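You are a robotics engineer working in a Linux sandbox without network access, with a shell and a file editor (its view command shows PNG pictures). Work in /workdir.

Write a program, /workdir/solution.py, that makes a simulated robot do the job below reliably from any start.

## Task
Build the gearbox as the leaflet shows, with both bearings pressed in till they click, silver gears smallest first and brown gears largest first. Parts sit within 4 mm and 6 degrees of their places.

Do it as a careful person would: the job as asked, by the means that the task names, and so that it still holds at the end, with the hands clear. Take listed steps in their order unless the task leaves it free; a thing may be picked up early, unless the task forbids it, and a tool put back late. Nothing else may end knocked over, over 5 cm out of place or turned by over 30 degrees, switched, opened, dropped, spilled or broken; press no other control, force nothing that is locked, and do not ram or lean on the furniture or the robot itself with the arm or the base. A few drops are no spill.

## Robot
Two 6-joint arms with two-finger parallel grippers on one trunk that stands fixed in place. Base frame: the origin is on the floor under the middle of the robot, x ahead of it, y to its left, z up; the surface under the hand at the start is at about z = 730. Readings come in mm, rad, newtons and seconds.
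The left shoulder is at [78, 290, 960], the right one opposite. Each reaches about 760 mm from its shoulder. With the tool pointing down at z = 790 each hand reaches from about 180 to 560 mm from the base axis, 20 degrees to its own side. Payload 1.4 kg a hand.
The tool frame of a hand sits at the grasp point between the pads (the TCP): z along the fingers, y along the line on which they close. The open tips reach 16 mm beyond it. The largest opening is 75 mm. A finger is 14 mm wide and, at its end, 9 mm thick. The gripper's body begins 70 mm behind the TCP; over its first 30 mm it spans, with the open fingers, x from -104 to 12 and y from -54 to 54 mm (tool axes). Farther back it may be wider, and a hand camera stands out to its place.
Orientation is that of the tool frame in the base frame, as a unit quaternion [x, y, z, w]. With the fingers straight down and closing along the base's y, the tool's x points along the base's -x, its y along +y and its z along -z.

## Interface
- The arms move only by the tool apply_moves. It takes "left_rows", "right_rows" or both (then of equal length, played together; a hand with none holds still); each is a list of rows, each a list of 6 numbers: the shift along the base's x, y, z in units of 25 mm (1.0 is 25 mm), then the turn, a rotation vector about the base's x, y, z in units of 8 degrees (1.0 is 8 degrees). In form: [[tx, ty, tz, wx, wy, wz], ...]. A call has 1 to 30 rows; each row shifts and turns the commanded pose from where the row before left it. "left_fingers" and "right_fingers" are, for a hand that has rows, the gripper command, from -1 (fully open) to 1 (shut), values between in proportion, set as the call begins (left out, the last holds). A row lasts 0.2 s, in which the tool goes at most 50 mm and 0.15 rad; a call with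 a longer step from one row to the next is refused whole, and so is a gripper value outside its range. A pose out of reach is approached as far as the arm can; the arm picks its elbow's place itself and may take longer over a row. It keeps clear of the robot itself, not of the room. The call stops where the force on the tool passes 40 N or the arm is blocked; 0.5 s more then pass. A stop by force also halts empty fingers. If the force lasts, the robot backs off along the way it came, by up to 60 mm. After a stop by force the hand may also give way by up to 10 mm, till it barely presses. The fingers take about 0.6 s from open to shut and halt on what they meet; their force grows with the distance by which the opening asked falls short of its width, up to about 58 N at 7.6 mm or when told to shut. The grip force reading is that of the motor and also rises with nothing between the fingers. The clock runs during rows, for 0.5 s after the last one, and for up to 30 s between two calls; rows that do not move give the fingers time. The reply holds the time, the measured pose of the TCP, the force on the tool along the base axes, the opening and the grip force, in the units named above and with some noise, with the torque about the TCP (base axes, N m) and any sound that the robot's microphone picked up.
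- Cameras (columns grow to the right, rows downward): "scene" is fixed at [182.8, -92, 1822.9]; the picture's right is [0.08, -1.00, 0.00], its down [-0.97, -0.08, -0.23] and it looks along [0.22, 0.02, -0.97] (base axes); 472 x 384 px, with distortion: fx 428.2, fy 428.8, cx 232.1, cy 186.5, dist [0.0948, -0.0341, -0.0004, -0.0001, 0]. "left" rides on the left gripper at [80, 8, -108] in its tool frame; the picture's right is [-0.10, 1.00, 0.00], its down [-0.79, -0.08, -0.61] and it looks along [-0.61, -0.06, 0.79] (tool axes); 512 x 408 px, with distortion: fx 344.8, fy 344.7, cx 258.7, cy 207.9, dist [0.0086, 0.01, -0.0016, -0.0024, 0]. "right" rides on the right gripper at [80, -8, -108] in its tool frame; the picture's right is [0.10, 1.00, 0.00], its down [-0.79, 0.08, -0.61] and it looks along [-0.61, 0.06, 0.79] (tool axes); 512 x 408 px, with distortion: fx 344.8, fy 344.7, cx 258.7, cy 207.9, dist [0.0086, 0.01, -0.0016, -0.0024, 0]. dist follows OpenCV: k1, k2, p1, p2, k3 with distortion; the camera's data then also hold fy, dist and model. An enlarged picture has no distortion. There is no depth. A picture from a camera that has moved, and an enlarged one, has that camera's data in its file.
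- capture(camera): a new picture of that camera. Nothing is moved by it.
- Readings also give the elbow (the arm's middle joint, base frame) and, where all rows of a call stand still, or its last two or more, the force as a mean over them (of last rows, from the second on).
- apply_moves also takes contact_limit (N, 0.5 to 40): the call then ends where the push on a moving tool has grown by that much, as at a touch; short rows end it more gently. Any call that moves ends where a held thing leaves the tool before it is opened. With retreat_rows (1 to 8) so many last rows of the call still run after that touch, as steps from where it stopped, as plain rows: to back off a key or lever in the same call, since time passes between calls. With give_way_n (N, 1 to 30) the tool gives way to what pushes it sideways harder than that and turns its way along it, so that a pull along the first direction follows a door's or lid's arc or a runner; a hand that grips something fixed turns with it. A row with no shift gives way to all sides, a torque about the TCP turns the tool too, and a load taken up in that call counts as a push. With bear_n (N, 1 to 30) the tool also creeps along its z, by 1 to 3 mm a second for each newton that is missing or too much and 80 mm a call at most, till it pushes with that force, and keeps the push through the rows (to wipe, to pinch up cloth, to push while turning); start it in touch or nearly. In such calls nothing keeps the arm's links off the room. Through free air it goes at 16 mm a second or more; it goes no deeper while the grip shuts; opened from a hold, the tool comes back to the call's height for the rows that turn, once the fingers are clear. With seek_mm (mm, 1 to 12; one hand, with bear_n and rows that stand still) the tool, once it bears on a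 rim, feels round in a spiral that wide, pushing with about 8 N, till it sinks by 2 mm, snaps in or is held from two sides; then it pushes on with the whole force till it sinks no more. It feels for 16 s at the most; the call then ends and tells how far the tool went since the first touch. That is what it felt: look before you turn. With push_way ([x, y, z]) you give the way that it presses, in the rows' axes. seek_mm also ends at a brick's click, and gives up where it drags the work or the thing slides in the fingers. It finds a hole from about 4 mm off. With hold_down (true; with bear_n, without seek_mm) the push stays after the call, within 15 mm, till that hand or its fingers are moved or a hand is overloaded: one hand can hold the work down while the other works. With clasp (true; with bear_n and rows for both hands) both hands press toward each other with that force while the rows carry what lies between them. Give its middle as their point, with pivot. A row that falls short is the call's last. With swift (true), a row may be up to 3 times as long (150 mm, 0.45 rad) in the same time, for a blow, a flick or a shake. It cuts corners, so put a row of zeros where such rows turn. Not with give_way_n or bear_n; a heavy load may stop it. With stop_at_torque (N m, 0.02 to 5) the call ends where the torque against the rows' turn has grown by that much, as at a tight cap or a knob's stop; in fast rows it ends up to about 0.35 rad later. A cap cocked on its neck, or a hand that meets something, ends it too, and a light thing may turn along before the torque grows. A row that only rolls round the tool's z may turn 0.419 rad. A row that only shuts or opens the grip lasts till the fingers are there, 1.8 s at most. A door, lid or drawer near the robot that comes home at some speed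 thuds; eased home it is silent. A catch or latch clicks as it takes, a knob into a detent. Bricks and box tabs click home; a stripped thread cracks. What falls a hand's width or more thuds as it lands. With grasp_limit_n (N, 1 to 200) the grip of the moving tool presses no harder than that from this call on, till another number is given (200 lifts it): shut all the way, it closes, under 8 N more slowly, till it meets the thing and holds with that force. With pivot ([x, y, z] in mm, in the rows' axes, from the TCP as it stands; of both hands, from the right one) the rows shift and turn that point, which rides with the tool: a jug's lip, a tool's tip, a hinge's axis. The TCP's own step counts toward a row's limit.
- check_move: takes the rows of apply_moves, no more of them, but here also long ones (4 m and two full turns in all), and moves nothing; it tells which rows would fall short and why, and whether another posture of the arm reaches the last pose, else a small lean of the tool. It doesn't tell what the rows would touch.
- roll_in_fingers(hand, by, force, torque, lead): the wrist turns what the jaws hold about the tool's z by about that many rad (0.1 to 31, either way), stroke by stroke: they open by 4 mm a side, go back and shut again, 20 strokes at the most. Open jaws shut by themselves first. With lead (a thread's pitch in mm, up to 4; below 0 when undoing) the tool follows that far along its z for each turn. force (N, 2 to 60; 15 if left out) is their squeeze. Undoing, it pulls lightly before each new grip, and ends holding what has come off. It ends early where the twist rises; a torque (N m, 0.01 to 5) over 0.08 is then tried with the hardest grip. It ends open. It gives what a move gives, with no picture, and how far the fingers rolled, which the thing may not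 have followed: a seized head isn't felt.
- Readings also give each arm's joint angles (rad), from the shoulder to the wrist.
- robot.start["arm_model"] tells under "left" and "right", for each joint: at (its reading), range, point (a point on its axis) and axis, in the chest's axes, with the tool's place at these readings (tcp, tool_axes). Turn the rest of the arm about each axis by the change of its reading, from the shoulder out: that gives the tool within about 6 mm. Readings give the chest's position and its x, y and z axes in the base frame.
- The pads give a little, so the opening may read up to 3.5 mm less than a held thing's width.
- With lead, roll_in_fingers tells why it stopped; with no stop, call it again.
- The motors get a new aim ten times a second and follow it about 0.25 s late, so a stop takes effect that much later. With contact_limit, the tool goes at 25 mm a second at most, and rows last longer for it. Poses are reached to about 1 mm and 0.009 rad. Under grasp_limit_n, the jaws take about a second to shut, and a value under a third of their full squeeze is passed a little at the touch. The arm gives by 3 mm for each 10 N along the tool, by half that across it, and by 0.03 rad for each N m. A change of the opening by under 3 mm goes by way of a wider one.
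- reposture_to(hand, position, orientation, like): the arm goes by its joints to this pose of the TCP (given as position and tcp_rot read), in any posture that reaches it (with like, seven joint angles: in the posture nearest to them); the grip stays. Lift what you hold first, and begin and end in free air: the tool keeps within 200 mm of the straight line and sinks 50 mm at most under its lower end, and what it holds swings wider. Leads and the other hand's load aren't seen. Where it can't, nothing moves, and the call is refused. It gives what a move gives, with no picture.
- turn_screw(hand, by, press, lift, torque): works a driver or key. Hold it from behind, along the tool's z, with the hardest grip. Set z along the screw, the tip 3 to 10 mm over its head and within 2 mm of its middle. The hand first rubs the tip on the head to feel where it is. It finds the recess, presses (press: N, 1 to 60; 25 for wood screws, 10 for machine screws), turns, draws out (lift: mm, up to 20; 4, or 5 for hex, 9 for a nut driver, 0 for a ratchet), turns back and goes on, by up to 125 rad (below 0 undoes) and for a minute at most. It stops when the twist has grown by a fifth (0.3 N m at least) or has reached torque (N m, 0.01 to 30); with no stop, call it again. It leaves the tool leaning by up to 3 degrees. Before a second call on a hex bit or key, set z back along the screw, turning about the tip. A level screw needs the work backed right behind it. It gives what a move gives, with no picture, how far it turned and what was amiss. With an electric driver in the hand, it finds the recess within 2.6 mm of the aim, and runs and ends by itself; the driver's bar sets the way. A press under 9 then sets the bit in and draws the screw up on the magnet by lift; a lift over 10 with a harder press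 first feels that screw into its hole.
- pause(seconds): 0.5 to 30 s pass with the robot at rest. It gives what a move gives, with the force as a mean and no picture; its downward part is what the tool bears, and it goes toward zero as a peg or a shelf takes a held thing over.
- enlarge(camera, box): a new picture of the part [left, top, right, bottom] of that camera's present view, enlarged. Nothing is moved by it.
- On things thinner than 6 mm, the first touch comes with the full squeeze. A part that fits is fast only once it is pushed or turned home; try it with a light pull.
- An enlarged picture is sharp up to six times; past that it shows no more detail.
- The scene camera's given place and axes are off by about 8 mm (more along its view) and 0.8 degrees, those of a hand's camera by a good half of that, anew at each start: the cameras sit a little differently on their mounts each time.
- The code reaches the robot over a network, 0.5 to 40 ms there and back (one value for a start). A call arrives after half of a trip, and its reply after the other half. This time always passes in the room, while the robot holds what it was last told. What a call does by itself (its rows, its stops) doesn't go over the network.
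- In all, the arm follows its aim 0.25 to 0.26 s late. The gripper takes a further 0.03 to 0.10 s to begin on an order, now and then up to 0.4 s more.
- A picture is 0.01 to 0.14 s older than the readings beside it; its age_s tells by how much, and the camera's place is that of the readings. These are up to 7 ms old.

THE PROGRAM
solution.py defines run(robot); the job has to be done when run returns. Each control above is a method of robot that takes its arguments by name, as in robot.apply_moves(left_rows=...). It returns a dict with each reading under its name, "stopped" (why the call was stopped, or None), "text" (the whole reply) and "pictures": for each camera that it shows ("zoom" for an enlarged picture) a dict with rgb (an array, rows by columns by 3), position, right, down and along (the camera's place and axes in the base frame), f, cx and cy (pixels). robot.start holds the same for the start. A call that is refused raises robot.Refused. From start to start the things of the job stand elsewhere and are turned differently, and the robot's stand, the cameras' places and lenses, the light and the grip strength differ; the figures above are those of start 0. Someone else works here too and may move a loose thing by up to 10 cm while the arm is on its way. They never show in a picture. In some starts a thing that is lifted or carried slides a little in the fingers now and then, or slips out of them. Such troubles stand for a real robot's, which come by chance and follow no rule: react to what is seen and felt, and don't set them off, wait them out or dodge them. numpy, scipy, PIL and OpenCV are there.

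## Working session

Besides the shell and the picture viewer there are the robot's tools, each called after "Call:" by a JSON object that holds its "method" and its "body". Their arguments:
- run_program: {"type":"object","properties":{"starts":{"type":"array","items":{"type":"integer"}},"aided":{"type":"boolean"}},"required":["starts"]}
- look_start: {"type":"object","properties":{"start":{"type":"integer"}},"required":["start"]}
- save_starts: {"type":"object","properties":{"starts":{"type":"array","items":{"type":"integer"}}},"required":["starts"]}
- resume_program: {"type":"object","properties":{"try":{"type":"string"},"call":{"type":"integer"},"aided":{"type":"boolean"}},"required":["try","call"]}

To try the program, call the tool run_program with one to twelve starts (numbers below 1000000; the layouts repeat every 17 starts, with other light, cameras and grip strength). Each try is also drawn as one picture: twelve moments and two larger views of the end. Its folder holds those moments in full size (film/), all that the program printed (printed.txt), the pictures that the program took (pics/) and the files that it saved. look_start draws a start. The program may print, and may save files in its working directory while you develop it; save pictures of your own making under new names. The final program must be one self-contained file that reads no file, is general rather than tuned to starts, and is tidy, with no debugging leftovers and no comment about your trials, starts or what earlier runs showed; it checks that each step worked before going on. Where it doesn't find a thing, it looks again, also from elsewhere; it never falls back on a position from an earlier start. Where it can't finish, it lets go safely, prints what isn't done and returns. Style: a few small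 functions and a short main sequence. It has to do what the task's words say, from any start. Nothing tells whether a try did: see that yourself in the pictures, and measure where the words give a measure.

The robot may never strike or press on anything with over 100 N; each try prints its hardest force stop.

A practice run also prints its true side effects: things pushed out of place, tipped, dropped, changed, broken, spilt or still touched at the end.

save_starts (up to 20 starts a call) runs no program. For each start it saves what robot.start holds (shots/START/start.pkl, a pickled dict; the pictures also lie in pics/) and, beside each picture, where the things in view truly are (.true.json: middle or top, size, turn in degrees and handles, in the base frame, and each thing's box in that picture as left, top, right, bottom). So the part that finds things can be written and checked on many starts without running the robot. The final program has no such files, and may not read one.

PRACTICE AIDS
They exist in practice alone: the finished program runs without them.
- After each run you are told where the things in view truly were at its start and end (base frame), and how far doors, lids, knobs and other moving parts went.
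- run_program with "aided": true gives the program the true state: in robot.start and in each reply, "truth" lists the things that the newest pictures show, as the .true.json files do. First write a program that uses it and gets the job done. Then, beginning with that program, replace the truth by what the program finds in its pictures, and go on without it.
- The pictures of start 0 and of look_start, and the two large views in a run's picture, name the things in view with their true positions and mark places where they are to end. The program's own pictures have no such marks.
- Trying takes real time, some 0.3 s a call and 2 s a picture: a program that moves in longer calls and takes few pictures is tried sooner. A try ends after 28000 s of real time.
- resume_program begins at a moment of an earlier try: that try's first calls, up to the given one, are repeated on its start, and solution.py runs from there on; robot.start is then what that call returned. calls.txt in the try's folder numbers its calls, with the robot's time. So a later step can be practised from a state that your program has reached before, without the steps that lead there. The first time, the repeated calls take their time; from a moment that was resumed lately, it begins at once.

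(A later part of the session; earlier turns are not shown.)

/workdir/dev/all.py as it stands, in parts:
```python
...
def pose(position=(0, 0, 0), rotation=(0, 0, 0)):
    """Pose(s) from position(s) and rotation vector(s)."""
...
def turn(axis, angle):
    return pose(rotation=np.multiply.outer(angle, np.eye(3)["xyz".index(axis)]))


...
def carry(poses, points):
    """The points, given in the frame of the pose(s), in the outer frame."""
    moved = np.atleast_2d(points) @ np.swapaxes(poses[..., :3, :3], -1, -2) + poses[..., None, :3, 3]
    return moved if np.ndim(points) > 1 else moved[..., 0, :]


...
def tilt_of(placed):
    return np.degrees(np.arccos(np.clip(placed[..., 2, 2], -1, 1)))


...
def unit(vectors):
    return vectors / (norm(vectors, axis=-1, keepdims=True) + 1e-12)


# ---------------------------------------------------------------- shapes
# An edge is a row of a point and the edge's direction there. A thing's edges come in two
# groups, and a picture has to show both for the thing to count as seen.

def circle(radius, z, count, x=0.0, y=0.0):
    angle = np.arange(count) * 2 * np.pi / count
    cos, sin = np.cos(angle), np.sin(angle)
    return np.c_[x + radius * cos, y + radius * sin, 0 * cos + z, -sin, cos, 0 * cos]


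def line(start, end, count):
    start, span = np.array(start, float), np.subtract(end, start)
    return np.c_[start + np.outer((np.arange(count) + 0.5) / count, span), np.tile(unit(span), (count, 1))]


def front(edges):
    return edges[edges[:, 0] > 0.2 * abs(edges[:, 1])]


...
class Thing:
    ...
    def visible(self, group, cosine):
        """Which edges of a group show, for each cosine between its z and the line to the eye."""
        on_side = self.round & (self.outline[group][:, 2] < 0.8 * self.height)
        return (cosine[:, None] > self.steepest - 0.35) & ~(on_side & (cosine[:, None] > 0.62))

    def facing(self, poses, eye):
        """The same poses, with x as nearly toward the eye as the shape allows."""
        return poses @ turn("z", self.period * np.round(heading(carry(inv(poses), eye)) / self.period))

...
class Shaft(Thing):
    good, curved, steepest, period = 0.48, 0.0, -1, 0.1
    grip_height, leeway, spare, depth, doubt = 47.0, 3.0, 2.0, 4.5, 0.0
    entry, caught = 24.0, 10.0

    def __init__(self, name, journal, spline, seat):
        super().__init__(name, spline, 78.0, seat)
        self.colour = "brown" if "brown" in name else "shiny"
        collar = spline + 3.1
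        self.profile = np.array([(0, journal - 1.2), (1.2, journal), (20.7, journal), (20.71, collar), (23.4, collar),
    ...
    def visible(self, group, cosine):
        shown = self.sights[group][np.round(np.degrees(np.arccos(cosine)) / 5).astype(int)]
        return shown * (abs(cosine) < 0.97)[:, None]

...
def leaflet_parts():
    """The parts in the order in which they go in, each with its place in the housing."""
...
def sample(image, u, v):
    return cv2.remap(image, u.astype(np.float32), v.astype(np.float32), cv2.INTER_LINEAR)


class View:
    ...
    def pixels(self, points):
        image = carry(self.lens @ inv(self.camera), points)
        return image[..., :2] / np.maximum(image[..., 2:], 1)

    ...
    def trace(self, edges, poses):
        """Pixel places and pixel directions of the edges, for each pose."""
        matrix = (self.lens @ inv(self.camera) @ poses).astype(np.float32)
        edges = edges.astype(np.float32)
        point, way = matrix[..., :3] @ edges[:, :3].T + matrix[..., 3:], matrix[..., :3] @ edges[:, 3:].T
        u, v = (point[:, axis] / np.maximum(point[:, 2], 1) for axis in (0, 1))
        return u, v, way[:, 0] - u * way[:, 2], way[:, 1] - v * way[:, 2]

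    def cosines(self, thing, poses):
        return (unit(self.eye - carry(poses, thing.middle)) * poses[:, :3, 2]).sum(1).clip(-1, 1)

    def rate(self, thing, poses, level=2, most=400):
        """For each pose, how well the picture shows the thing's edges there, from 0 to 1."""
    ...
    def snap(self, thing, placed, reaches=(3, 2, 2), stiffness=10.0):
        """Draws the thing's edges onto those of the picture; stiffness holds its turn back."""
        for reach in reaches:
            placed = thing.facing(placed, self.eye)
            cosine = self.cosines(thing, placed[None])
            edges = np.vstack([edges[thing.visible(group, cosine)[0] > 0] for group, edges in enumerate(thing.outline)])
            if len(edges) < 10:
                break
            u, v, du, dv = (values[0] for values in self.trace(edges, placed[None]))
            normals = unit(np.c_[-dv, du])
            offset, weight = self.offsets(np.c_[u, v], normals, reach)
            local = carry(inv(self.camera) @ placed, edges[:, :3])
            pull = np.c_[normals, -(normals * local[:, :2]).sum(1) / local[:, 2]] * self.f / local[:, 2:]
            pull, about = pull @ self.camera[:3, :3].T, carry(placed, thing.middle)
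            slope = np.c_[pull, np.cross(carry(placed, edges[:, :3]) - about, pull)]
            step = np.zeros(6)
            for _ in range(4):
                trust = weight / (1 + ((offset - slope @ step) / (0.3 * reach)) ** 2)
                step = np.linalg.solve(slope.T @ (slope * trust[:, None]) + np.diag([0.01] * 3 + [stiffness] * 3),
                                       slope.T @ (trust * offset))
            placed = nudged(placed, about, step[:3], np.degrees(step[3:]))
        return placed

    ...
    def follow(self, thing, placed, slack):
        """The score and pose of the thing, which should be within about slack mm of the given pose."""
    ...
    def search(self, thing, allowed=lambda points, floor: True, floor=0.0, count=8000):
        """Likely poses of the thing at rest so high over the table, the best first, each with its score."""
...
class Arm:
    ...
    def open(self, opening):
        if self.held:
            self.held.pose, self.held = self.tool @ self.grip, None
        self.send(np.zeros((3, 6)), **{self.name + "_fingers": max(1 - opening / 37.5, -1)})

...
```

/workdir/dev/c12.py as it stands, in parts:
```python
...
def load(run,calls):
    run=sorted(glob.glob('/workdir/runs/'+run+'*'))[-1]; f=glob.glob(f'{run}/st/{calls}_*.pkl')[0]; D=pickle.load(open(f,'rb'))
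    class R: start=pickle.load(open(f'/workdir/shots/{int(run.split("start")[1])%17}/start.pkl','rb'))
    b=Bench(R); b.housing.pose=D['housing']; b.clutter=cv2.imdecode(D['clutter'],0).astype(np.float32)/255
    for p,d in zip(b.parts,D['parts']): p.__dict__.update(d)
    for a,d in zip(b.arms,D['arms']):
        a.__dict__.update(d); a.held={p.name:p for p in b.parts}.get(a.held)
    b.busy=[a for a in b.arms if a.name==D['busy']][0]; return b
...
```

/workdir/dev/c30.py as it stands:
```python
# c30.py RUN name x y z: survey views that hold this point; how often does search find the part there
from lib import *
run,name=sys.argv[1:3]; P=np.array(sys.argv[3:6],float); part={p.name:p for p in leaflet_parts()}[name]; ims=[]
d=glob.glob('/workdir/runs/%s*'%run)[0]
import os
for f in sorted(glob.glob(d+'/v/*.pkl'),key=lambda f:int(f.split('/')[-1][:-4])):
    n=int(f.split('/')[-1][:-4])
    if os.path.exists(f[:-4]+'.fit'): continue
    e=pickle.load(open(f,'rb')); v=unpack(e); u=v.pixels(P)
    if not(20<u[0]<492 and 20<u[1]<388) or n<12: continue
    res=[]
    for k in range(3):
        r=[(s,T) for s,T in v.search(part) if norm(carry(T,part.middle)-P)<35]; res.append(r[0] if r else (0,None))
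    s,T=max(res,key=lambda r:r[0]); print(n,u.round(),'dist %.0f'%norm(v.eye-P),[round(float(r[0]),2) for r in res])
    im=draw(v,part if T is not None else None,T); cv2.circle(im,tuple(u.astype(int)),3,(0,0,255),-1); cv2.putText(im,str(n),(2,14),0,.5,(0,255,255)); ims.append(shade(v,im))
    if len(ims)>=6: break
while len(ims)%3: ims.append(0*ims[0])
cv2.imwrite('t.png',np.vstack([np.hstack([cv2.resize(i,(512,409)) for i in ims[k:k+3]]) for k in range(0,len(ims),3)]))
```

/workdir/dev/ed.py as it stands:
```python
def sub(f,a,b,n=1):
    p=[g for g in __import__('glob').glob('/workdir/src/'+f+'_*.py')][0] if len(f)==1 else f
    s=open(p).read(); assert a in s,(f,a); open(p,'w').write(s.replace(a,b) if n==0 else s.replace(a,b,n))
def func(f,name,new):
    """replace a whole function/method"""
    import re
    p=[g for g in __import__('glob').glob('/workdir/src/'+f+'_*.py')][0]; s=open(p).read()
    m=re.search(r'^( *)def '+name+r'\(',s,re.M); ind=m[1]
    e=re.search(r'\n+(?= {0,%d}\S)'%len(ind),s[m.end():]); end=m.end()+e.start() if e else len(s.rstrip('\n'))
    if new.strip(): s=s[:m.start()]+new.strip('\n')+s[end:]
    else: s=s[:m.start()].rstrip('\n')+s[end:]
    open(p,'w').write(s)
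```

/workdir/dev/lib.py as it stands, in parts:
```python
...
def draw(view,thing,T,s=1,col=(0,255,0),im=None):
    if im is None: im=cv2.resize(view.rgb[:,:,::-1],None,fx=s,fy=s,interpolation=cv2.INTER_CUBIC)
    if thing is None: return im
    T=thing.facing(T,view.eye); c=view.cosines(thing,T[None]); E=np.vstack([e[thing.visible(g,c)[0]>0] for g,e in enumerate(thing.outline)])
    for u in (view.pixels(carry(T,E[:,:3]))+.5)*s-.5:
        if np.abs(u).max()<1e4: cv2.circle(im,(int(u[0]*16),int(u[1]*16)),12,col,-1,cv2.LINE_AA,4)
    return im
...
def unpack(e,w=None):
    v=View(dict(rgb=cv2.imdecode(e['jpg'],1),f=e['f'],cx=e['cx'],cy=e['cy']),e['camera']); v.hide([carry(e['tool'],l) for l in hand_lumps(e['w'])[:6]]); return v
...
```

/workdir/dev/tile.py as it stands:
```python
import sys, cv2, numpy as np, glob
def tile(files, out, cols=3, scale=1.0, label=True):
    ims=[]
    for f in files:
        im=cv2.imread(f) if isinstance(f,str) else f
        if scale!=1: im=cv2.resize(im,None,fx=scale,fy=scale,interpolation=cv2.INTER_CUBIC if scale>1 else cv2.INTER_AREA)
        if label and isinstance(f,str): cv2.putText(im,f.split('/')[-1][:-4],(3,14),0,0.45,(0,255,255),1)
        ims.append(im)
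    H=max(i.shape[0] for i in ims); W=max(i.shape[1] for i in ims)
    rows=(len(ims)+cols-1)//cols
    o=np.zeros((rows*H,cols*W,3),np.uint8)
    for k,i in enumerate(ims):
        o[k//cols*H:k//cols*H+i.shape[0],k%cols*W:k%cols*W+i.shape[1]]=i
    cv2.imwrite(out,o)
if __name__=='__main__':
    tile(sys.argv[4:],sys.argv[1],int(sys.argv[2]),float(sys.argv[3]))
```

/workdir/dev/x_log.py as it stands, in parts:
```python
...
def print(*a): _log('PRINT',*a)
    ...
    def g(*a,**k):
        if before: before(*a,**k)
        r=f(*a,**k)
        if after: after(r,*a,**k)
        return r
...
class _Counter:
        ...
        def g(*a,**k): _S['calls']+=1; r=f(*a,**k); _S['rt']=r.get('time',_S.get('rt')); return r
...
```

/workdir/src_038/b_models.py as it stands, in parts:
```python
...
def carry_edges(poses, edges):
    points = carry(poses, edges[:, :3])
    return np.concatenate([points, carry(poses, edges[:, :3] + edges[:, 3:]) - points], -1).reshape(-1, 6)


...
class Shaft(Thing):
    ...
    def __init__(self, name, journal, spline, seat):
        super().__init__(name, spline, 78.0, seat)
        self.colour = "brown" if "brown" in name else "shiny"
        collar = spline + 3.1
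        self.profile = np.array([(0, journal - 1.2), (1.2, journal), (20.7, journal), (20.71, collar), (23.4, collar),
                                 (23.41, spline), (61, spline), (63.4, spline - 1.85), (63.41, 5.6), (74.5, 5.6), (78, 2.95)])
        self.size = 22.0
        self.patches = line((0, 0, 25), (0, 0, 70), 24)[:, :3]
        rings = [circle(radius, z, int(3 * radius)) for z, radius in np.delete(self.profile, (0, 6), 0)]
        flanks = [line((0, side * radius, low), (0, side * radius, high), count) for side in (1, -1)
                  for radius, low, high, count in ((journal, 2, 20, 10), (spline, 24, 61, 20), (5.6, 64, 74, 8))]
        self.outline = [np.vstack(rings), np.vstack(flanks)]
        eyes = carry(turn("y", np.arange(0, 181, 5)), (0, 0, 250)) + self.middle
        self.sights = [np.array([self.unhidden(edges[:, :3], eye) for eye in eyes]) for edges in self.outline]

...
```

```bash
cd /workdir/dev; grep "silver shaft" ../runs/038_start63/log.txt | sed -e 's/  */ /g' | cut -c1-110 | head -12; python3 c30.py 038_start63 "silver shaft" 308 175 748
```

```text
 91.5 see#23 silver shaft 0.37 c1.0 [485.7 262.5 754.1] d [ 3.6 -0.7 -9.8] tilt 8.6
 91.5 see#24 silver shaft 0.31 c1.0 [554.5 261.8 745.3] d [ 5.8 -0.6 -6.9] tilt 88.1
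 110.1 see#30 silver shaft 0.44 c1.0 [371.5 73.1 751.5] d [ 0.5 -0.5 -11.6] tilt 6.5
 122.9 see#33 silver shaft 0.32 c1.0 [ 326.2 -206.2 794.2] d [-0.2 -1.5 7.1] tilt 1.2
 135.1 see#38 silver shaft 0.38 c1.0 [ 465.7 -270.2 808.7] d [-1.9 -0.3 3.9] tilt 10.2
 135.1 see#39 silver shaft 0.36 c1.0 [ 466.1 -270.2 811.7] d [-4.2 -0.4 9.1] tilt 6.6
 149.0 see#46 silver shaft 0.38 c0.5 [ 416.4 -112.6 771.3] d [-0.8 -0.2 2. ] tilt 9.2
 149.0 see#47 silver shaft 0.28 c1.0 [606.1 -16.5 742.5] d [ 13.3 2.8 -13.9] tilt 70.1
 149.0 see#48 silver shaft 0.30 c1.0 [609.1 -19. 739.7] d [ 16.9 9.1 -19.3] tilt 71.1
 161.2 see#50 silver shaft 0.42 c1.0 [422.8 -64.5 752.8] d [2.8 2.7 2.2] tilt 73.5
 161.2 see#51 silver shaft 0.41 c1.0 [405.1 -62.1 762.6] d [-16.7 5.9 12.8] tilt 71.4
 165.4 see#53 silver shaft 0.42 c1.0 [308.7 175. 743.1] d [ 0.6 0.4 -0.6] tilt 83.3
17 [384.  85.] dist 313 [0.0, 0.0, 0.0]
18 [ 90. 210.] dist 340 [0.0, 0.0, 0.0]
49 [462. 257.] dist 386 [0.0, 0.0, 0.0]
52 [118. 215.] dist 345 [0.45, 0.41, 0.0]
```

View /workdir/dev/t.png

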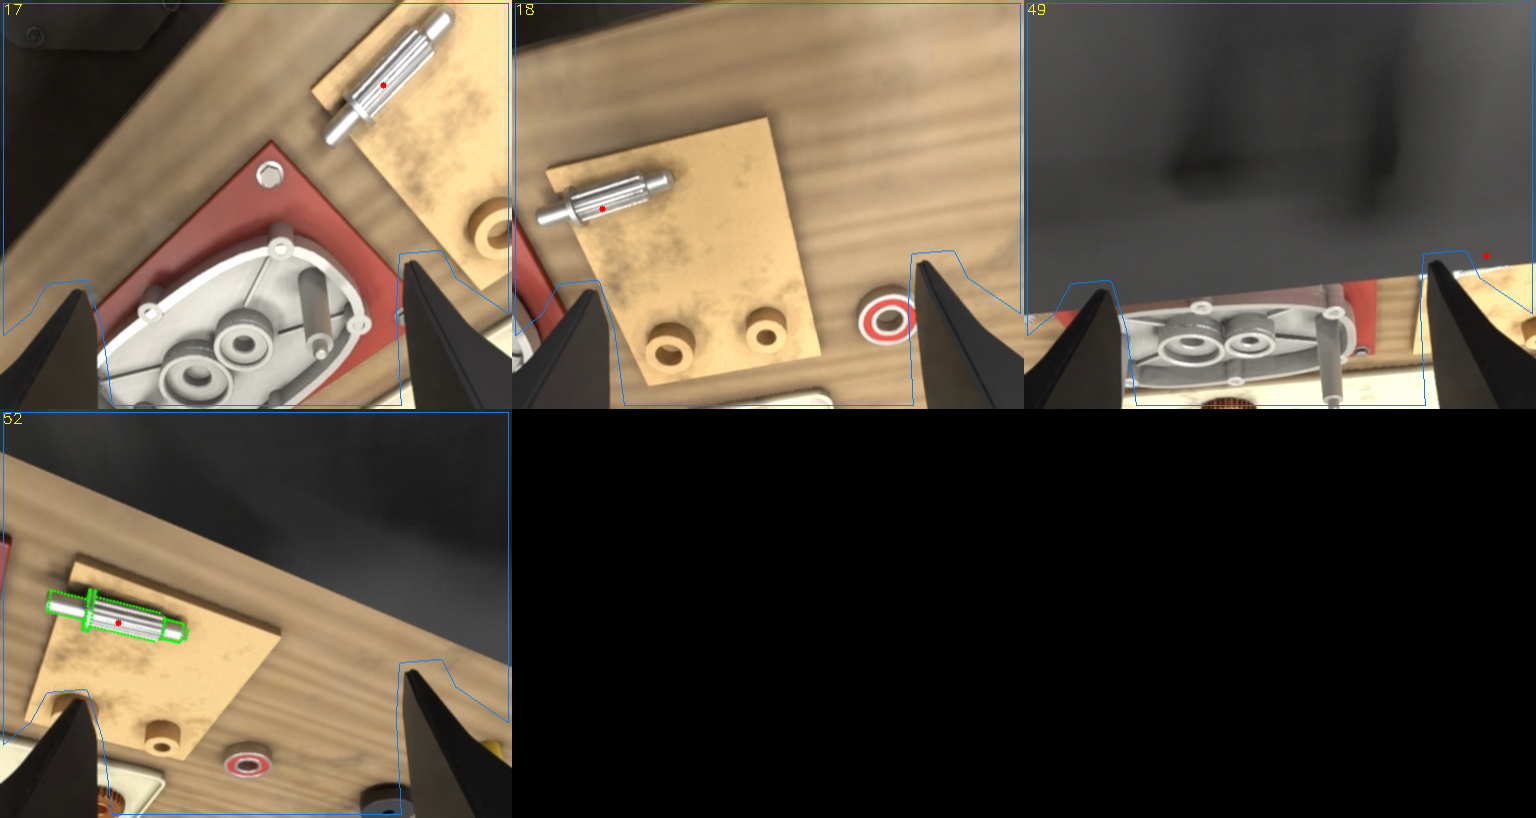

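```bash
cd /workdir/dev; ls ../runs | cut -d_ -f1 | uniq -c | tail -14 | tr '\n' ' '; cat > c35.py <<'E'
# dataset of true and false silver/brown shaft fits in survey views
from lib import *
import re,os
from multiprocessing import Pool
def work(d):
    out=[]; sts=sorted(glob.glob(d+'/st/*.pkl'),key=lambda f:int(f.split('/')[-1].split('_')[0])); s=int(d.split('start')[-1])
    parts=leaflet_parts(); T={}
    if sts:
        D=pickle.load(open(sts[0],'rb')); T={i:D['parts'][i]['pose'] for i in(2,3)}; H=D['housing']
    else: H=pose(np.r_[np.array(re.findall(r'housing \[(.*)\]',open(d+'/log.txt').read())[-1].split(),float)])
    if d.endswith('038_start63'): T[2]=pickle.load(open(d+'/v/53.fit','rb'))[1]
    if d.endswith('038_start65'): T[2]=pickle.load(open(d+'/v/46.fit','rb'))[1]
    if d.endswith('038_start56'):
        v=unpack(pickle.load(open(d+'/v/30.pkl','rb')))
        while 2 not in T:
            for sc,P in v.search(parts[2]):
                if sc>.5: T[2]=P
    if T.get(2) is None: return out
    k=0
    for n in range(15,75):
        f=d+'/v/%d.pkl'%n
        if os.path.exists(f[:-4]+'.fit') or not os.path.exists(f): continue
        e=pickle.load(open(f,'rb')); v=unpack(e)
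        if v.f>700 or v.f<500: continue
        k+=1
        if k>12: break
        part=parts[2]; P=carry(T[2],part.middle); u=v.pixels(P)
        if 30<u[0]<480 and 30<u[1]<370 and v.shown[int(u[1]),int(u[0])]:
            sc,Q=max((v.follow(part,T[2],sl) for sl in(6,12,12)),key=lambda r:r[0]); out.append((f,1,sc,Q,H))
        if s%17 in(5,12,14) or k%3==0:
            for sc,Q in v.search(part):
                if norm(np.cross(carry(Q,part.middle)-P,unit(P-v.eye)))>45: out.append((f,0,sc,Q,H))
    return out
ds=[d for d in sorted(glob.glob('/workdir/runs/0[23]?_start*')) if os.path.exists(d+'/v/30.pkl') and int(d.split('/')[-1][:3])>=29 and (int(d.split('start')[-1])%17 in(5,12,14) or '038_' in d or '033_' in d)]
with Pool(2) as p: R=sum(p.map(work,ds),[])
pickle.dump(R,open('shafts.pkl','wb'))
for lab in(1,0):
    for ly in(0,1): print(lab,ly,np.sort([r[2] for r in R if r[1]==lab and (tilt_of(r[3])>45)==ly]).round(2))
E
time python3 c35.py
```

```text
      2 025       1 026       1 027       4 028       4 029       1 030      11 031       1 032      11 033       1 034       2 035       2 036       2 037      12 038 1 0 [0.5  0.5  0.51 0.51 0.54 0.57 0.58 0.6  0.6  0.66 0.66 0.67 0.67 0.68 0.68 0.68 0.7  0.71 0.73 0.73 0.74 0.76]
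1 1 [0.3  0.38 0.44 0.45 0.47 0.48 0.49 0.49 0.51 0.51 0.51 0.53 0.53 0.57 0.57 0.58]
0 0 [0.38 0.38 0.38 0.38 0.38 0.38 0.39 0.39 0.39 0.39 0.39 0.39 0.39 0.39 0.39 0.39 0.39 0.39 0.39 0.39 0.39 0.39 0.39 0.39 0.4  0.4  0.4  0.4  0.4  0.4  0.4  0.4  0.4  0.4  0.4  0.41 0.41 0.41 0.41
 0.41 0.41 0.41 0.41 0.42 0.42 0.42 0.43 0.43 0.43 0.43 0.43 0.43 0.43 0.43 0.44 0.44 0.44 0.44 0.44 0.44 0.44 0.45 0.45 0.45 0.45 0.45 0.45 0.45 0.45 0.46 0.46 0.46 0.47 0.47 0.47 0.48 0.48 0.49
 0.49 0.5  0.51 0.52 0.53 0.57 0.68]
0 1 [0.38 0.38 0.38 0.38 0.38 0.39 0.39 0.39 0.39 0.39 0.39 0.39 0.39 0.39 0.39 0.39 0.4  0.4  0.4  0.4  0.4  0.4  0.41 0.41 0.41 0.41 0.41 0.42 0.42 0.43 0.43 0.43 0.44 0.44 0.44 0.45 0.45 0.45 0.46
 0.46 0.46 0.47 0.47 0.5  0.5  0.54]
real	1m28.103s
user	2m48.089s
sys	0m0.947s
```

```bash
cd /workdir/dev; cat > c36.py <<'E'
from lib import *
R=pickle.load(open('shafts.pkl','rb')); part=leaflet_parts()[2]
def crop(r):
    v=unpack(pickle.load(open(r[0],'rb'))); s=1; im=draw(v,None,None); u=v.pixels(carry(r[3],part.middle)); a=v.pixels(carry(r[3],np.array([[0,0,0],[0,0,78.]])))
    d=a[1]-a[0]; M=cv2.getRotationMatrix2D(tuple(map(float,u)),np.degrees(np.arctan2(d[1],d[0])),norm(v.eye-carry(r[3],part.middle))/v.f*2); M[:,2]+=(96-u[0],40-u[1])
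    o=cv2.warpAffine(im,M,(192,80),flags=cv2.INTER_CUBIC); T=part.facing(r[3],v.eye); c=v.cosines(part,T[None]); E=np.vstack([e[part.visible(g,c)[0]>0] for g,e in enumerate(part.outline)])
    o2=o.copy()
    for p in v.pixels(carry(T,E[:,:3]))@M[:,:2].T+M[:,2]: cv2.circle(o2,(int(p[0]*16),int(p[1]*16)),8,(0,255,0),-1,cv2.LINE_AA,4)
    cv2.putText(o,'%.2f %s'%(r[2],r[0].split('start')[1][:-4]),(2,12),0,.4,(0,255,255) if r[1] else (0,0,255)); return np.vstack([o,o2])
A=sorted([r for r in R if r[1] and tilt_of(r[3])>45],key=lambda r:r[2])+sorted([r for r in R if not r[1] and tilt_of(r[3])>45],key=lambda r:-r[2])[:8]+sorted([r for r in R if not r[1] and tilt_of(r[3])<45],key=lambda r:-r[2])[:8]
ims=[crop(r) for r in A]; cv2.imwrite('t.png',np.vstack([np.hstack(ims[k:k+8]) for k in range(0,32,8)]))
E
python3 c36.py
```

```text
(no output)
```

View /workdir/dev/t.png

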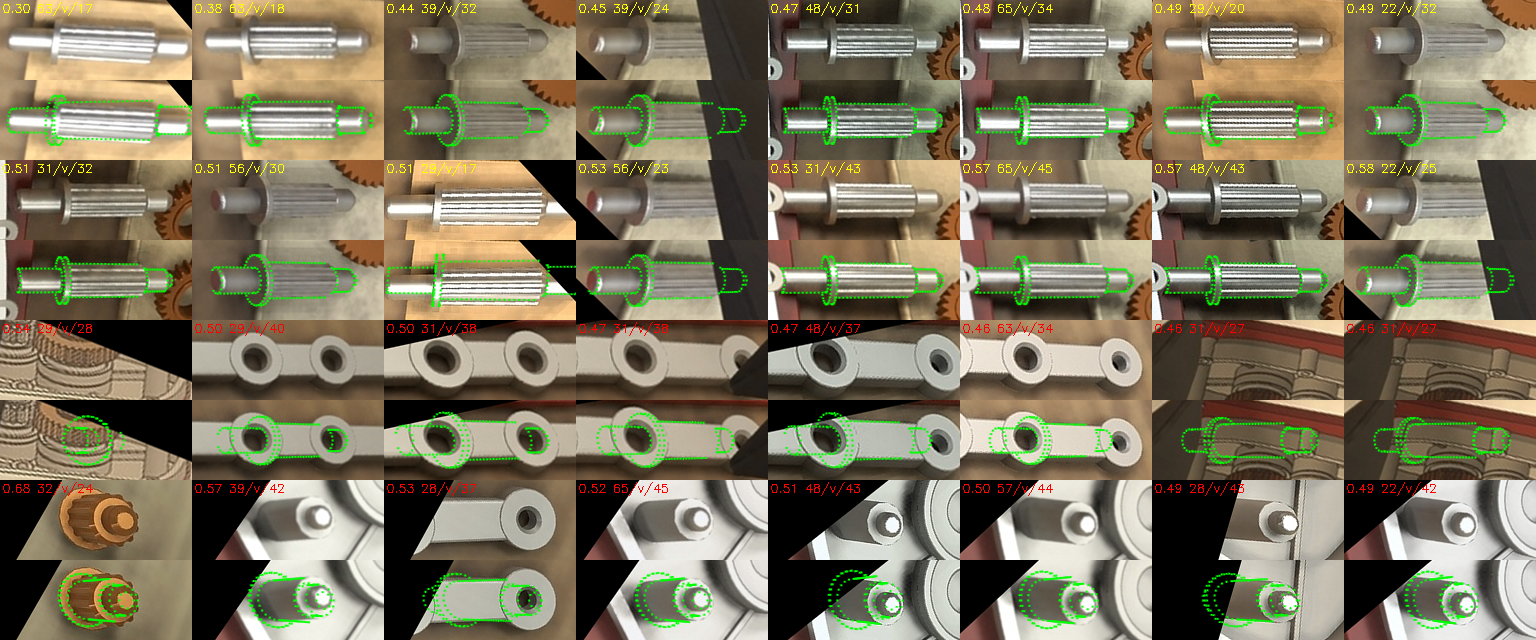

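```bash
cd /workdir/dev; cat > c37.py <<'E'
from lib import *
R=pickle.load(open('shafts.pkl','rb')); part=leaflet_parts()[2]
def share(v,T,E,level=2):
    u,w,du,dv=v.trace(E,T[None]); f=sample(v.levels[level],u,w); m=(f[...,0]*(dv*dv-du*du)-f[...,1]*2*du*dv)/(du*du+dv*dv+1e-9); return m[0],f[0,:,2]
ribs=np.vstack([line((8*np.cos(a),8*np.sin(a),27),(8*np.cos(a),8*np.sin(a),58),6) for a in np.radians(np.linspace(-50,50,15))])
F=[]
for f,lab,sc,T,H in R:
    v=unpack(pickle.load(open(f,'rb'))); T=part.facing(T,v.eye); c=v.cosines(part,T[None]); row=[lab,tilt_of(T)>45,sc,abs(c[0])]
    m,s=share(v,T,part.outline[0]); vis=part.visible(0,c)[0]>0
    for z in np.unique(part.outline[0][:,2]):
        k=(part.outline[0][:,2]==z)&vis; row.append(m[k].sum()/s[k].sum() if s[k].sum()>2 else np.nan)
    m,s=share(v,T,part.outline[1]); vis=part.visible(1,c)[0]>0
    for a,b in((0,21),(22,62),(63,80)):
        k=(part.outline[1][:,2]>a)&(part.outline[1][:,2]<b)&vis; row.append(m[k].sum()/s[k].sum() if s[k].sum()>2 else np.nan)
    m,s=share(v,T,ribs); row.append(m.sum()/max(s.sum(),1)); F.append(row)
F=np.array(F); print(np.unique(part.outline[0][:,2]),'flanks x3, ribs')
for lab in(1,0):
    for ly in(1,0):
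        k=(F[:,0]==lab)&(F[:,1]==ly); print(lab,ly,np.nanmean(F[k,2:],0)); print('    ribs',np.sort(F[k,-1])[::max(k.sum()//20,1)],F[k,-1].max().round(2))
k=(F[:,0]==1)&(F[:,1]==0); print(F[k][np.argsort(F[k,3])][:,[2,3,-1]].T)
E
python3 c37.py 2>&1 | grep -v Warn
```

```text
  k=(F[:,0]==lab)&(F[:,1]==ly); print(lab,ly,np.nanmean(F[k,2:],0)); print('    ribs',np.sort(F[k,-1])[::max(k.sum()//20,1)],F[k,-1].max().round(2))
[ 1.2  20.7  20.71 23.4  23.41 63.4  63.41 74.5  78.  ] flanks x3, ribs
1 1 [0.49 0.34 0.1  0.3  0.55 0.3  0.24 0.23 0.23 0.5  0.52 0.56 0.79 0.6  0.63]
    ribs [0.36 0.38 0.4  0.43 0.44 0.45 0.69 0.72 0.73 0.74 0.74 0.75 0.77 0.79 0.8  0.84] 0.84
1 0 [0.64 0.87 0.48  nan 0.86 0.77 0.75 0.34 0.42 0.54 0.58 0.06 0.73 0.48 0.27]
    ribs [0.12 0.18 0.19 0.2  0.2  0.21 0.22 0.24 0.25 0.25 0.25 0.26 0.27 0.27 0.28 0.29 0.3  0.35 0.36 0.39 0.44 0.44] 0.44
0 1 [0.42 0.65 0.21 0.72 0.43 0.4  0.34 0.22 0.24 0.24 0.06 0.25 0.63 0.61 0.13]
    ribs [-0.16 -0.09 -0.08 -0.03 -0.01  0.03  0.05  0.08  0.09  0.1   0.13  0.15  0.16  0.2   0.2   0.21  0.21  0.23  0.24  0.25  0.29  0.33  0.35] 0.35
0 0 [0.43 0.92 0.37  nan 0.31 0.29 0.38 0.28 0.38 0.36 0.22 0.77 0.6  0.61 0.04]
    ribs [-0.46 -0.18 -0.02 -0.    0.    0.    0.01  0.01  0.02  0.02  0.03  0.04  0.04  0.06  0.07  0.08  0.09  0.1   0.11  0.14  0.22  0.44] 0.44
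[[0.7  0.71 0.54 0.6  0.66 0.73 0.5  0.66 0.67 0.51 0.68 0.68 0.51 0.68 0.57 0.67 0.73 0.74 0.76 0.5  0.6  0.58]
 [0.72 0.72 0.73 0.78 0.79 0.81 0.84 0.86 0.86 0.88 0.89 0.89 0.9  0.9  0.91 0.91 0.93 0.94 0.95 0.95 0.95 0.96]
 [0.36 0.26 0.35 0.22 0.27 0.39 0.25 0.25 0.28 0.29 0.24 0.44 0.27 0.25 0.44 0.3  0.18 0.2  0.2  0.19 0.21 0.12]]
```

```bash
cd /workdir/dev; cat > c38.py <<'E'
from lib import *
R=[r for r in pickle.load(open('shafts.pkl','rb')) if r[1] and tilt_of(r[3])>45 and r[2]>.4 and '29/v/17' not in r[0]]; part=leaflet_parts()[2]
def share(v,T,E,level=2):
    u,w,du,dv=v.trace(E,T[None]); f=sample(v.levels[level],u,w); m=(f[...,0]*(dv*dv-du*du)-f[...,1]*2*du*dv)/(du*du+dv*dv+1e-9); return m[0].sum()/max(f[0,:,2].sum(),1)
zs=np.r_[-2:3.1:.5,19:26.1:.5,59:66.1:.5,72:80.1:.5]; M=[];C=[]
for f,lab,sc,T,H in R:
    v=unpack(pickle.load(open(f,'rb'))); T=part.facing(T,v.eye); C.append(v.cosines(part,T[None])[0])
    M.append([share(v,T,front(circle(np.interp(z,*part.profile.T),z,40))) for z in zs])
M=np.array(M);C=np.array(C); print(C)
for a,b in((-3,4),(18,27),(58,67),(71,81)):
    k=(zs>a)&(zs<b); print(zs[k]); print(M[abs(C)<.35][:,k].mean(0)); print(M[abs(C)>=.35][:,k].mean(0))
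E
python3 c38.py
```

```text
[-0.49 -0.58 -0.27 -0.25  0.29 -0.21 -0.25 -0.49 -0.52 -0.48 -0.53 -0.22 -0.27]
[-2.  -1.5 -1.  -0.5  0.   0.5  1.   1.5  2.   2.5  3. ]
[ 0.27  0.34  0.3   0.26  0.41  0.46  0.23 -0.02 -0.19 -0.35 -0.49]
[ 0.02 -0.09 -0.06  0.17  0.54  0.61  0.19 -0.08 -0.22  0.02  0.25]
[19.  19.5 20.  20.5 21.  21.5 22.  22.5 23.  23.5 24.  24.5 25.  25.5 26. ]
[-0.18 -0.01  0.2   0.3   0.52  0.14 -0.27 -0.16  0.21 -0.    0.13  0.01 -0.23 -0.46 -0.56]
[0.37 0.42 0.47 0.5  0.8  0.62 0.22 0.09 0.2  0.55 0.3  0.23 0.25 0.31 0.31]
[59.  59.5 60.  60.5 61.  61.5 62.  62.5 63.  63.5 64.  64.5 65.  65.5 66. ]
[-0.61 -0.62 -0.62 -0.47 -0.2   0.01  0.08  0.14  0.3   0.2   0.25  0.03 -0.26 -0.44 -0.46]
[-0.08 -0.07 -0.01  0.05  0.11  0.11  0.08  0.03 -0.01  0.04 -0.02 -0.07 -0.09 -0.09 -0.1 ]
[72.  72.5 73.  73.5 74.  74.5 75.  75.5 76.  76.5 77.  77.5 78.  78.5 79.  79.5 80. ]
[-0.42 -0.39 -0.25  0.01  0.28  0.45  0.5   0.44  0.31  0.3   0.48  0.7   0.82  0.75  0.53  0.24  0.13]
[-0.05  0.02  0.13  0.22  0.31  0.36  0.36  0.36  0.36  0.36  0.36  0.36  0.37  0.33  0.19  0.05  0.02]
```

```bash
cd /workdir/dev; sed -n '/^class Shaft/,/^class Bridge/p' ../src/b_models.py | sed -n 1,22p >/dev/null; python3 - <<'E'
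import sys; sys.path.insert(0,'/workdir/dev')
from ed import *
sub('b','''        rings = [circle(radius, z, int(3 * radius)) for z, radius in np.delete(self.profile, (0, 6), 0)]
''','''        rings = [circle(radius, z, int(3 * radius))
                 for z, radius in [(0.4, journal - 0.5), *np.delete(self.profile, (0, 1, 6), 0)]]
''')
sub('b','''        self.outline = [np.vstack(rings), np.vstack(flanks)]
        eyes''','''        ribs = carry_edges(turn("z", np.linspace(-50, 50, 17)), line((spline, 0, 27), (spline, 0, 58), 5))
        self.outline = [np.vstack(rings), np.vstack(flanks), ribs]
        eyes''')
sub('c','''            edges = np.vstack([edges[thing.visible(group, cosine)[0] > 0] for group, edges in enumerate(thing.outline)])
''','''            edges = np.vstack([edges[thing.visible(group, cosine)[0]] for group, edges in enumerate(thing.outline[:2])])
''')
E
cat > c39.py <<'E'
from lib import *
import os,re
P={p.name:p for p in leaflet_parts()}
R=pickle.load(open('shafts.pkl','rb')); part=P['silver shaft']
N=[(r[1],tilt_of(r[3])>45,unpack(pickle.load(open(r[0],'rb'))).rate(part,r[3][None],most=2000)[0]) for r in R]
for lab in(1,0):
    for ly in(1,0): print(lab,ly,np.sort([n[2] for n in N if n[:2]==(lab,ly)])[-22:])
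G={}
for d in sorted(glob.glob('/workdir/runs/03[138]_start*')):
    ctx='survey'; seen=set()
    for l in open(d+'/log.txt'):
        m=re.search(r'== (\w+)',l)
        if m: ctx=m[1]
        m=re.search(r'see#(\d+) (\w+ shaft) ([\d.]+)',l)
        if not m or ctx=='survey' or m[1] in seen: continue
        seen.add(m[1]); name,T,_,sc,_,bits=pickle.load(open(d+'/v/%s.fit'%m[1],'rb'))
        if name!=m[2] or sc<.33: continue
        v=unpack(pickle.load(open(d+'/v/%s.pkl'%m[1],'rb'))); sh=np.unpackbits(bits)[:v.shown.size].reshape(v.shown.shape).astype(np.float32)
        v.shown=sh; v.levels=[np.dstack([cv2.GaussianBlur((v.field*sh[...,None])[...,:2],(0,0),b),sh]) for b in(3,1.5,.3)]
        G.setdefault((name,{'deliver':'held','place':'held','set_down':'held'}.get(ctx,ctx),bool(tilt_of(T)>45)),[]).append((sc,v.rate(P[name],T[None],most=2000)[0],d[-10:]+'/'+m[1]))
for k in sorted(G):
    a=np.array([g[:2] for g in G[k]]); print(k,len(a),'old',np.quantile(a[:,0],(0,.1,.5)),'new',np.quantile(a[:,1],(0,.1,.5,1)),min(G[k],key=lambda g:g[1])[2])
E
python3 c39.py
```

```text
1 1 [0.37 0.4  0.44 0.47 0.49 0.5  0.5  0.51 0.54 0.55 0.57 0.58 0.59 0.62 0.63 0.65]
1 0 [0.36 0.36 0.4  0.41 0.42 0.42 0.44 0.44 0.46 0.47 0.48 0.49 0.49 0.49 0.49 0.49 0.5  0.5  0.51 0.56 0.57 0.61]
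0 1 [0.32 0.32 0.33 0.33 0.33 0.33 0.34 0.34 0.34 0.35 0.35 0.35 0.36 0.37 0.37 0.38 0.38 0.38 0.38 0.38 0.41 0.42]
0 0 [0.24 0.24 0.24 0.24 0.24 0.25 0.25 0.25 0.26 0.26 0.26 0.27 0.27 0.27 0.28 0.29 0.3  0.34 0.35 0.35 0.4  0.47]
('brown shaft', 'held', False) 55 old [0.58 0.64 0.69] new [0.51 0.55 0.59 0.67] 31_start18/111
('brown shaft', 'held', True) 12 old [0.57 0.58 0.63] new [0.51 0.51 0.54 0.63] 33_start28/116
('brown shaft', 'inspect', False) 26 old [0.6  0.62 0.68] new [0.49 0.51 0.6  0.65] 31_start24/115
('brown shaft', 'pick', False) 121 old [0.46 0.69 0.75] new [0.35 0.59 0.63 0.72] 31_start29/119
('brown shaft', 'pick', True) 123 old [0.57 0.66 0.71] new [0.6  0.62 0.67 0.73] 33_start28/147
('silver shaft', 'held', False) 52 old [0.42 0.52 0.59] new [0.46 0.5  0.57 0.62] 33_start18/120
('silver shaft', 'held', True) 9 old [0.53 0.56 0.6 ] new [0.42 0.48 0.6  0.66] 31_start48/127
('silver shaft', 'inspect', False) 26 old [0.4  0.57 0.63] new [0.46 0.55 0.62 0.68] 38_start58/98
('silver shaft', 'pick', False) 125 old [0.55 0.61 0.69] new [0.45 0.56 0.62 0.74] 38_start59/89
('silver shaft', 'pick', True) 82 old [0.43 0.58 0.63] new [0.42 0.54 0.64 0.73] 31_start48/108
```

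```bash
cd /workdir/dev; python3 - <<'E'
import sys; sys.path.insert(0,'/workdir/dev')
from ed import *
sub('b','good, curved, steepest, period = 0.48, 0.0, -1, 0.1','good, curved, steepest, period = 0.43, 0.0, -1, 0.1')
sub('b',"""A thing's edges come in two
# groups, and a picture has to show both for the thing to count as seen.""","""A thing's edges come in groups,
# and a picture has to show them all for the thing to count as seen. A third group is mere texture.""")
E
cat > c40.py <<'E'
from lib import *
from multiprocessing import Pool
R=pickle.load(open('shafts.pkl','rb')); part=leaflet_parts()[2]
def tr(r):
    v=unpack(pickle.load(open(r[0],'rb'))); P=carry(r[3],part.middle)
    return tilt_of(r[3])>45,r[0].split('start')[1][:-4],[max([s for s,T in v.search(part) if norm(carry(T,part.middle)-P)<35],default=0) for k in range(4)]
def fa(r):
    v=unpack(pickle.load(open(r[0],'rb'))); out=[]
    for s,T in v.search(part):
        if all(norm(np.cross(carry(T,part.middle)-carry(q[3],part.middle),unit(carry(T,part.middle)-v.eye)))>45 for q in R if q[1] and q[0].split('/v/')[0]==r[0].split('/v/')[0]): out.append((r[0],0,s,T,r[4]))
    return out
with Pool(2) as p:
    A=p.map(tr,[r for r in R if r[1]]); B=sum(p.map(fa,list({r[0]:r for r in R if not r[1]}.values())),[])
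for ly in(1,0): print(ly,' '.join('%s%s'%(a[1],(np.array(a[2])*100).round().astype(int)) for a in A if a[0]==ly))
for b in sorted(B,key=lambda b:-b[2])[:14]: print('%.2f'%b[2],b[0].split('start')[1][:-4],(carry(b[3],part.middle)-b[4][:3,3]).round(),tilt_of(b[3]).round(),end=' | ')
E
time python3 c40.py
```

```text
1 22/v/25[ 0  0  0 53] 22/v/32[ 0 50  0  0] 31/v/32[60 56 58 57] 31/v/43[63 60 58 62] 29/v/17[57 57 58 60] 29/v/20[61 61 59 60] 48/v/31[57 55 56 54] 48/v/43[64 64 66 64] 39/v/24[0 0 0 0] 39/v/32[ 0 45 45  0] 56/v/23[50  0  0  0] 56/v/30[0 0 0 0] 63/v/17[45 49  0 42] 63/v/18[51 49 46 49] 65/v/34[58 60 60 58] 65/v/45[62 64 65 65]
0 18/v/23[43 40 43 42] 20/v/23[44 43 45 44] 25/v/19[48 48 48 46] 25/v/22[42 42 42 42] 28/v/17[57 56 57 57] 32/v/45[58 57 57 57] 34/v/17[48 49 49 49] 34/v/21[50 51 50 50] 36/v/23[51 51 51 51] 44/v/27[0 0 0 0] 47/v/17[50 50 50 50] 50/v/31[51 52 53 52] 53/v/24[50 50 49 49] 54/v/21[47 47 47 46] 57/v/27[46 48 47 48] 58/v/27[60 60 61 61] 59/v/21[44 44 44 44] 59/v/24[36 35 37 36] 60/v/22[36 36 36 36] 61/v/30[0 0 0 0] 62/v/17[51 50 50 49] 64/v/17[49 50 51 51]
0.54 56/v/33 [ -12. -108.   36.] 4.0 | 0.52 22/v/33 [ -13. -110.   38.] 4.0 | 0.51 32/v/24 [ 34. 326.  41.] 2.0 | 0.46 29/v/25 [379. 155.  -5.] 94.0 | 0.43 29/v/17 [-74. -14.  21.] 76.0 | 0.41 29/v/25 [387. 152. -13.] 97.0 | 0.41 58/v/39 [ 219. -198.   37.] 69.0 | 0.41 29/v/45 [326.  52. -13.] 76.0 | 0.41 63/v/41 [361.  49.  23.] 9.0 | 0.40 20/v/42 [  10. -115.   50.] 9.0 | 0.40 31/v/27 [341. 166.  10.] 77.0 | 0.40 63/v/41 [367.  54.  18.] 9.0 | 0.40 48/v/19 [-68. -29.   1.] 75.0 | 0.40 65/v/19 [-71. -24.  12.] 70.0 | 
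real	1m31.098s
user	2m57.124s
sys	0m2.623s
```

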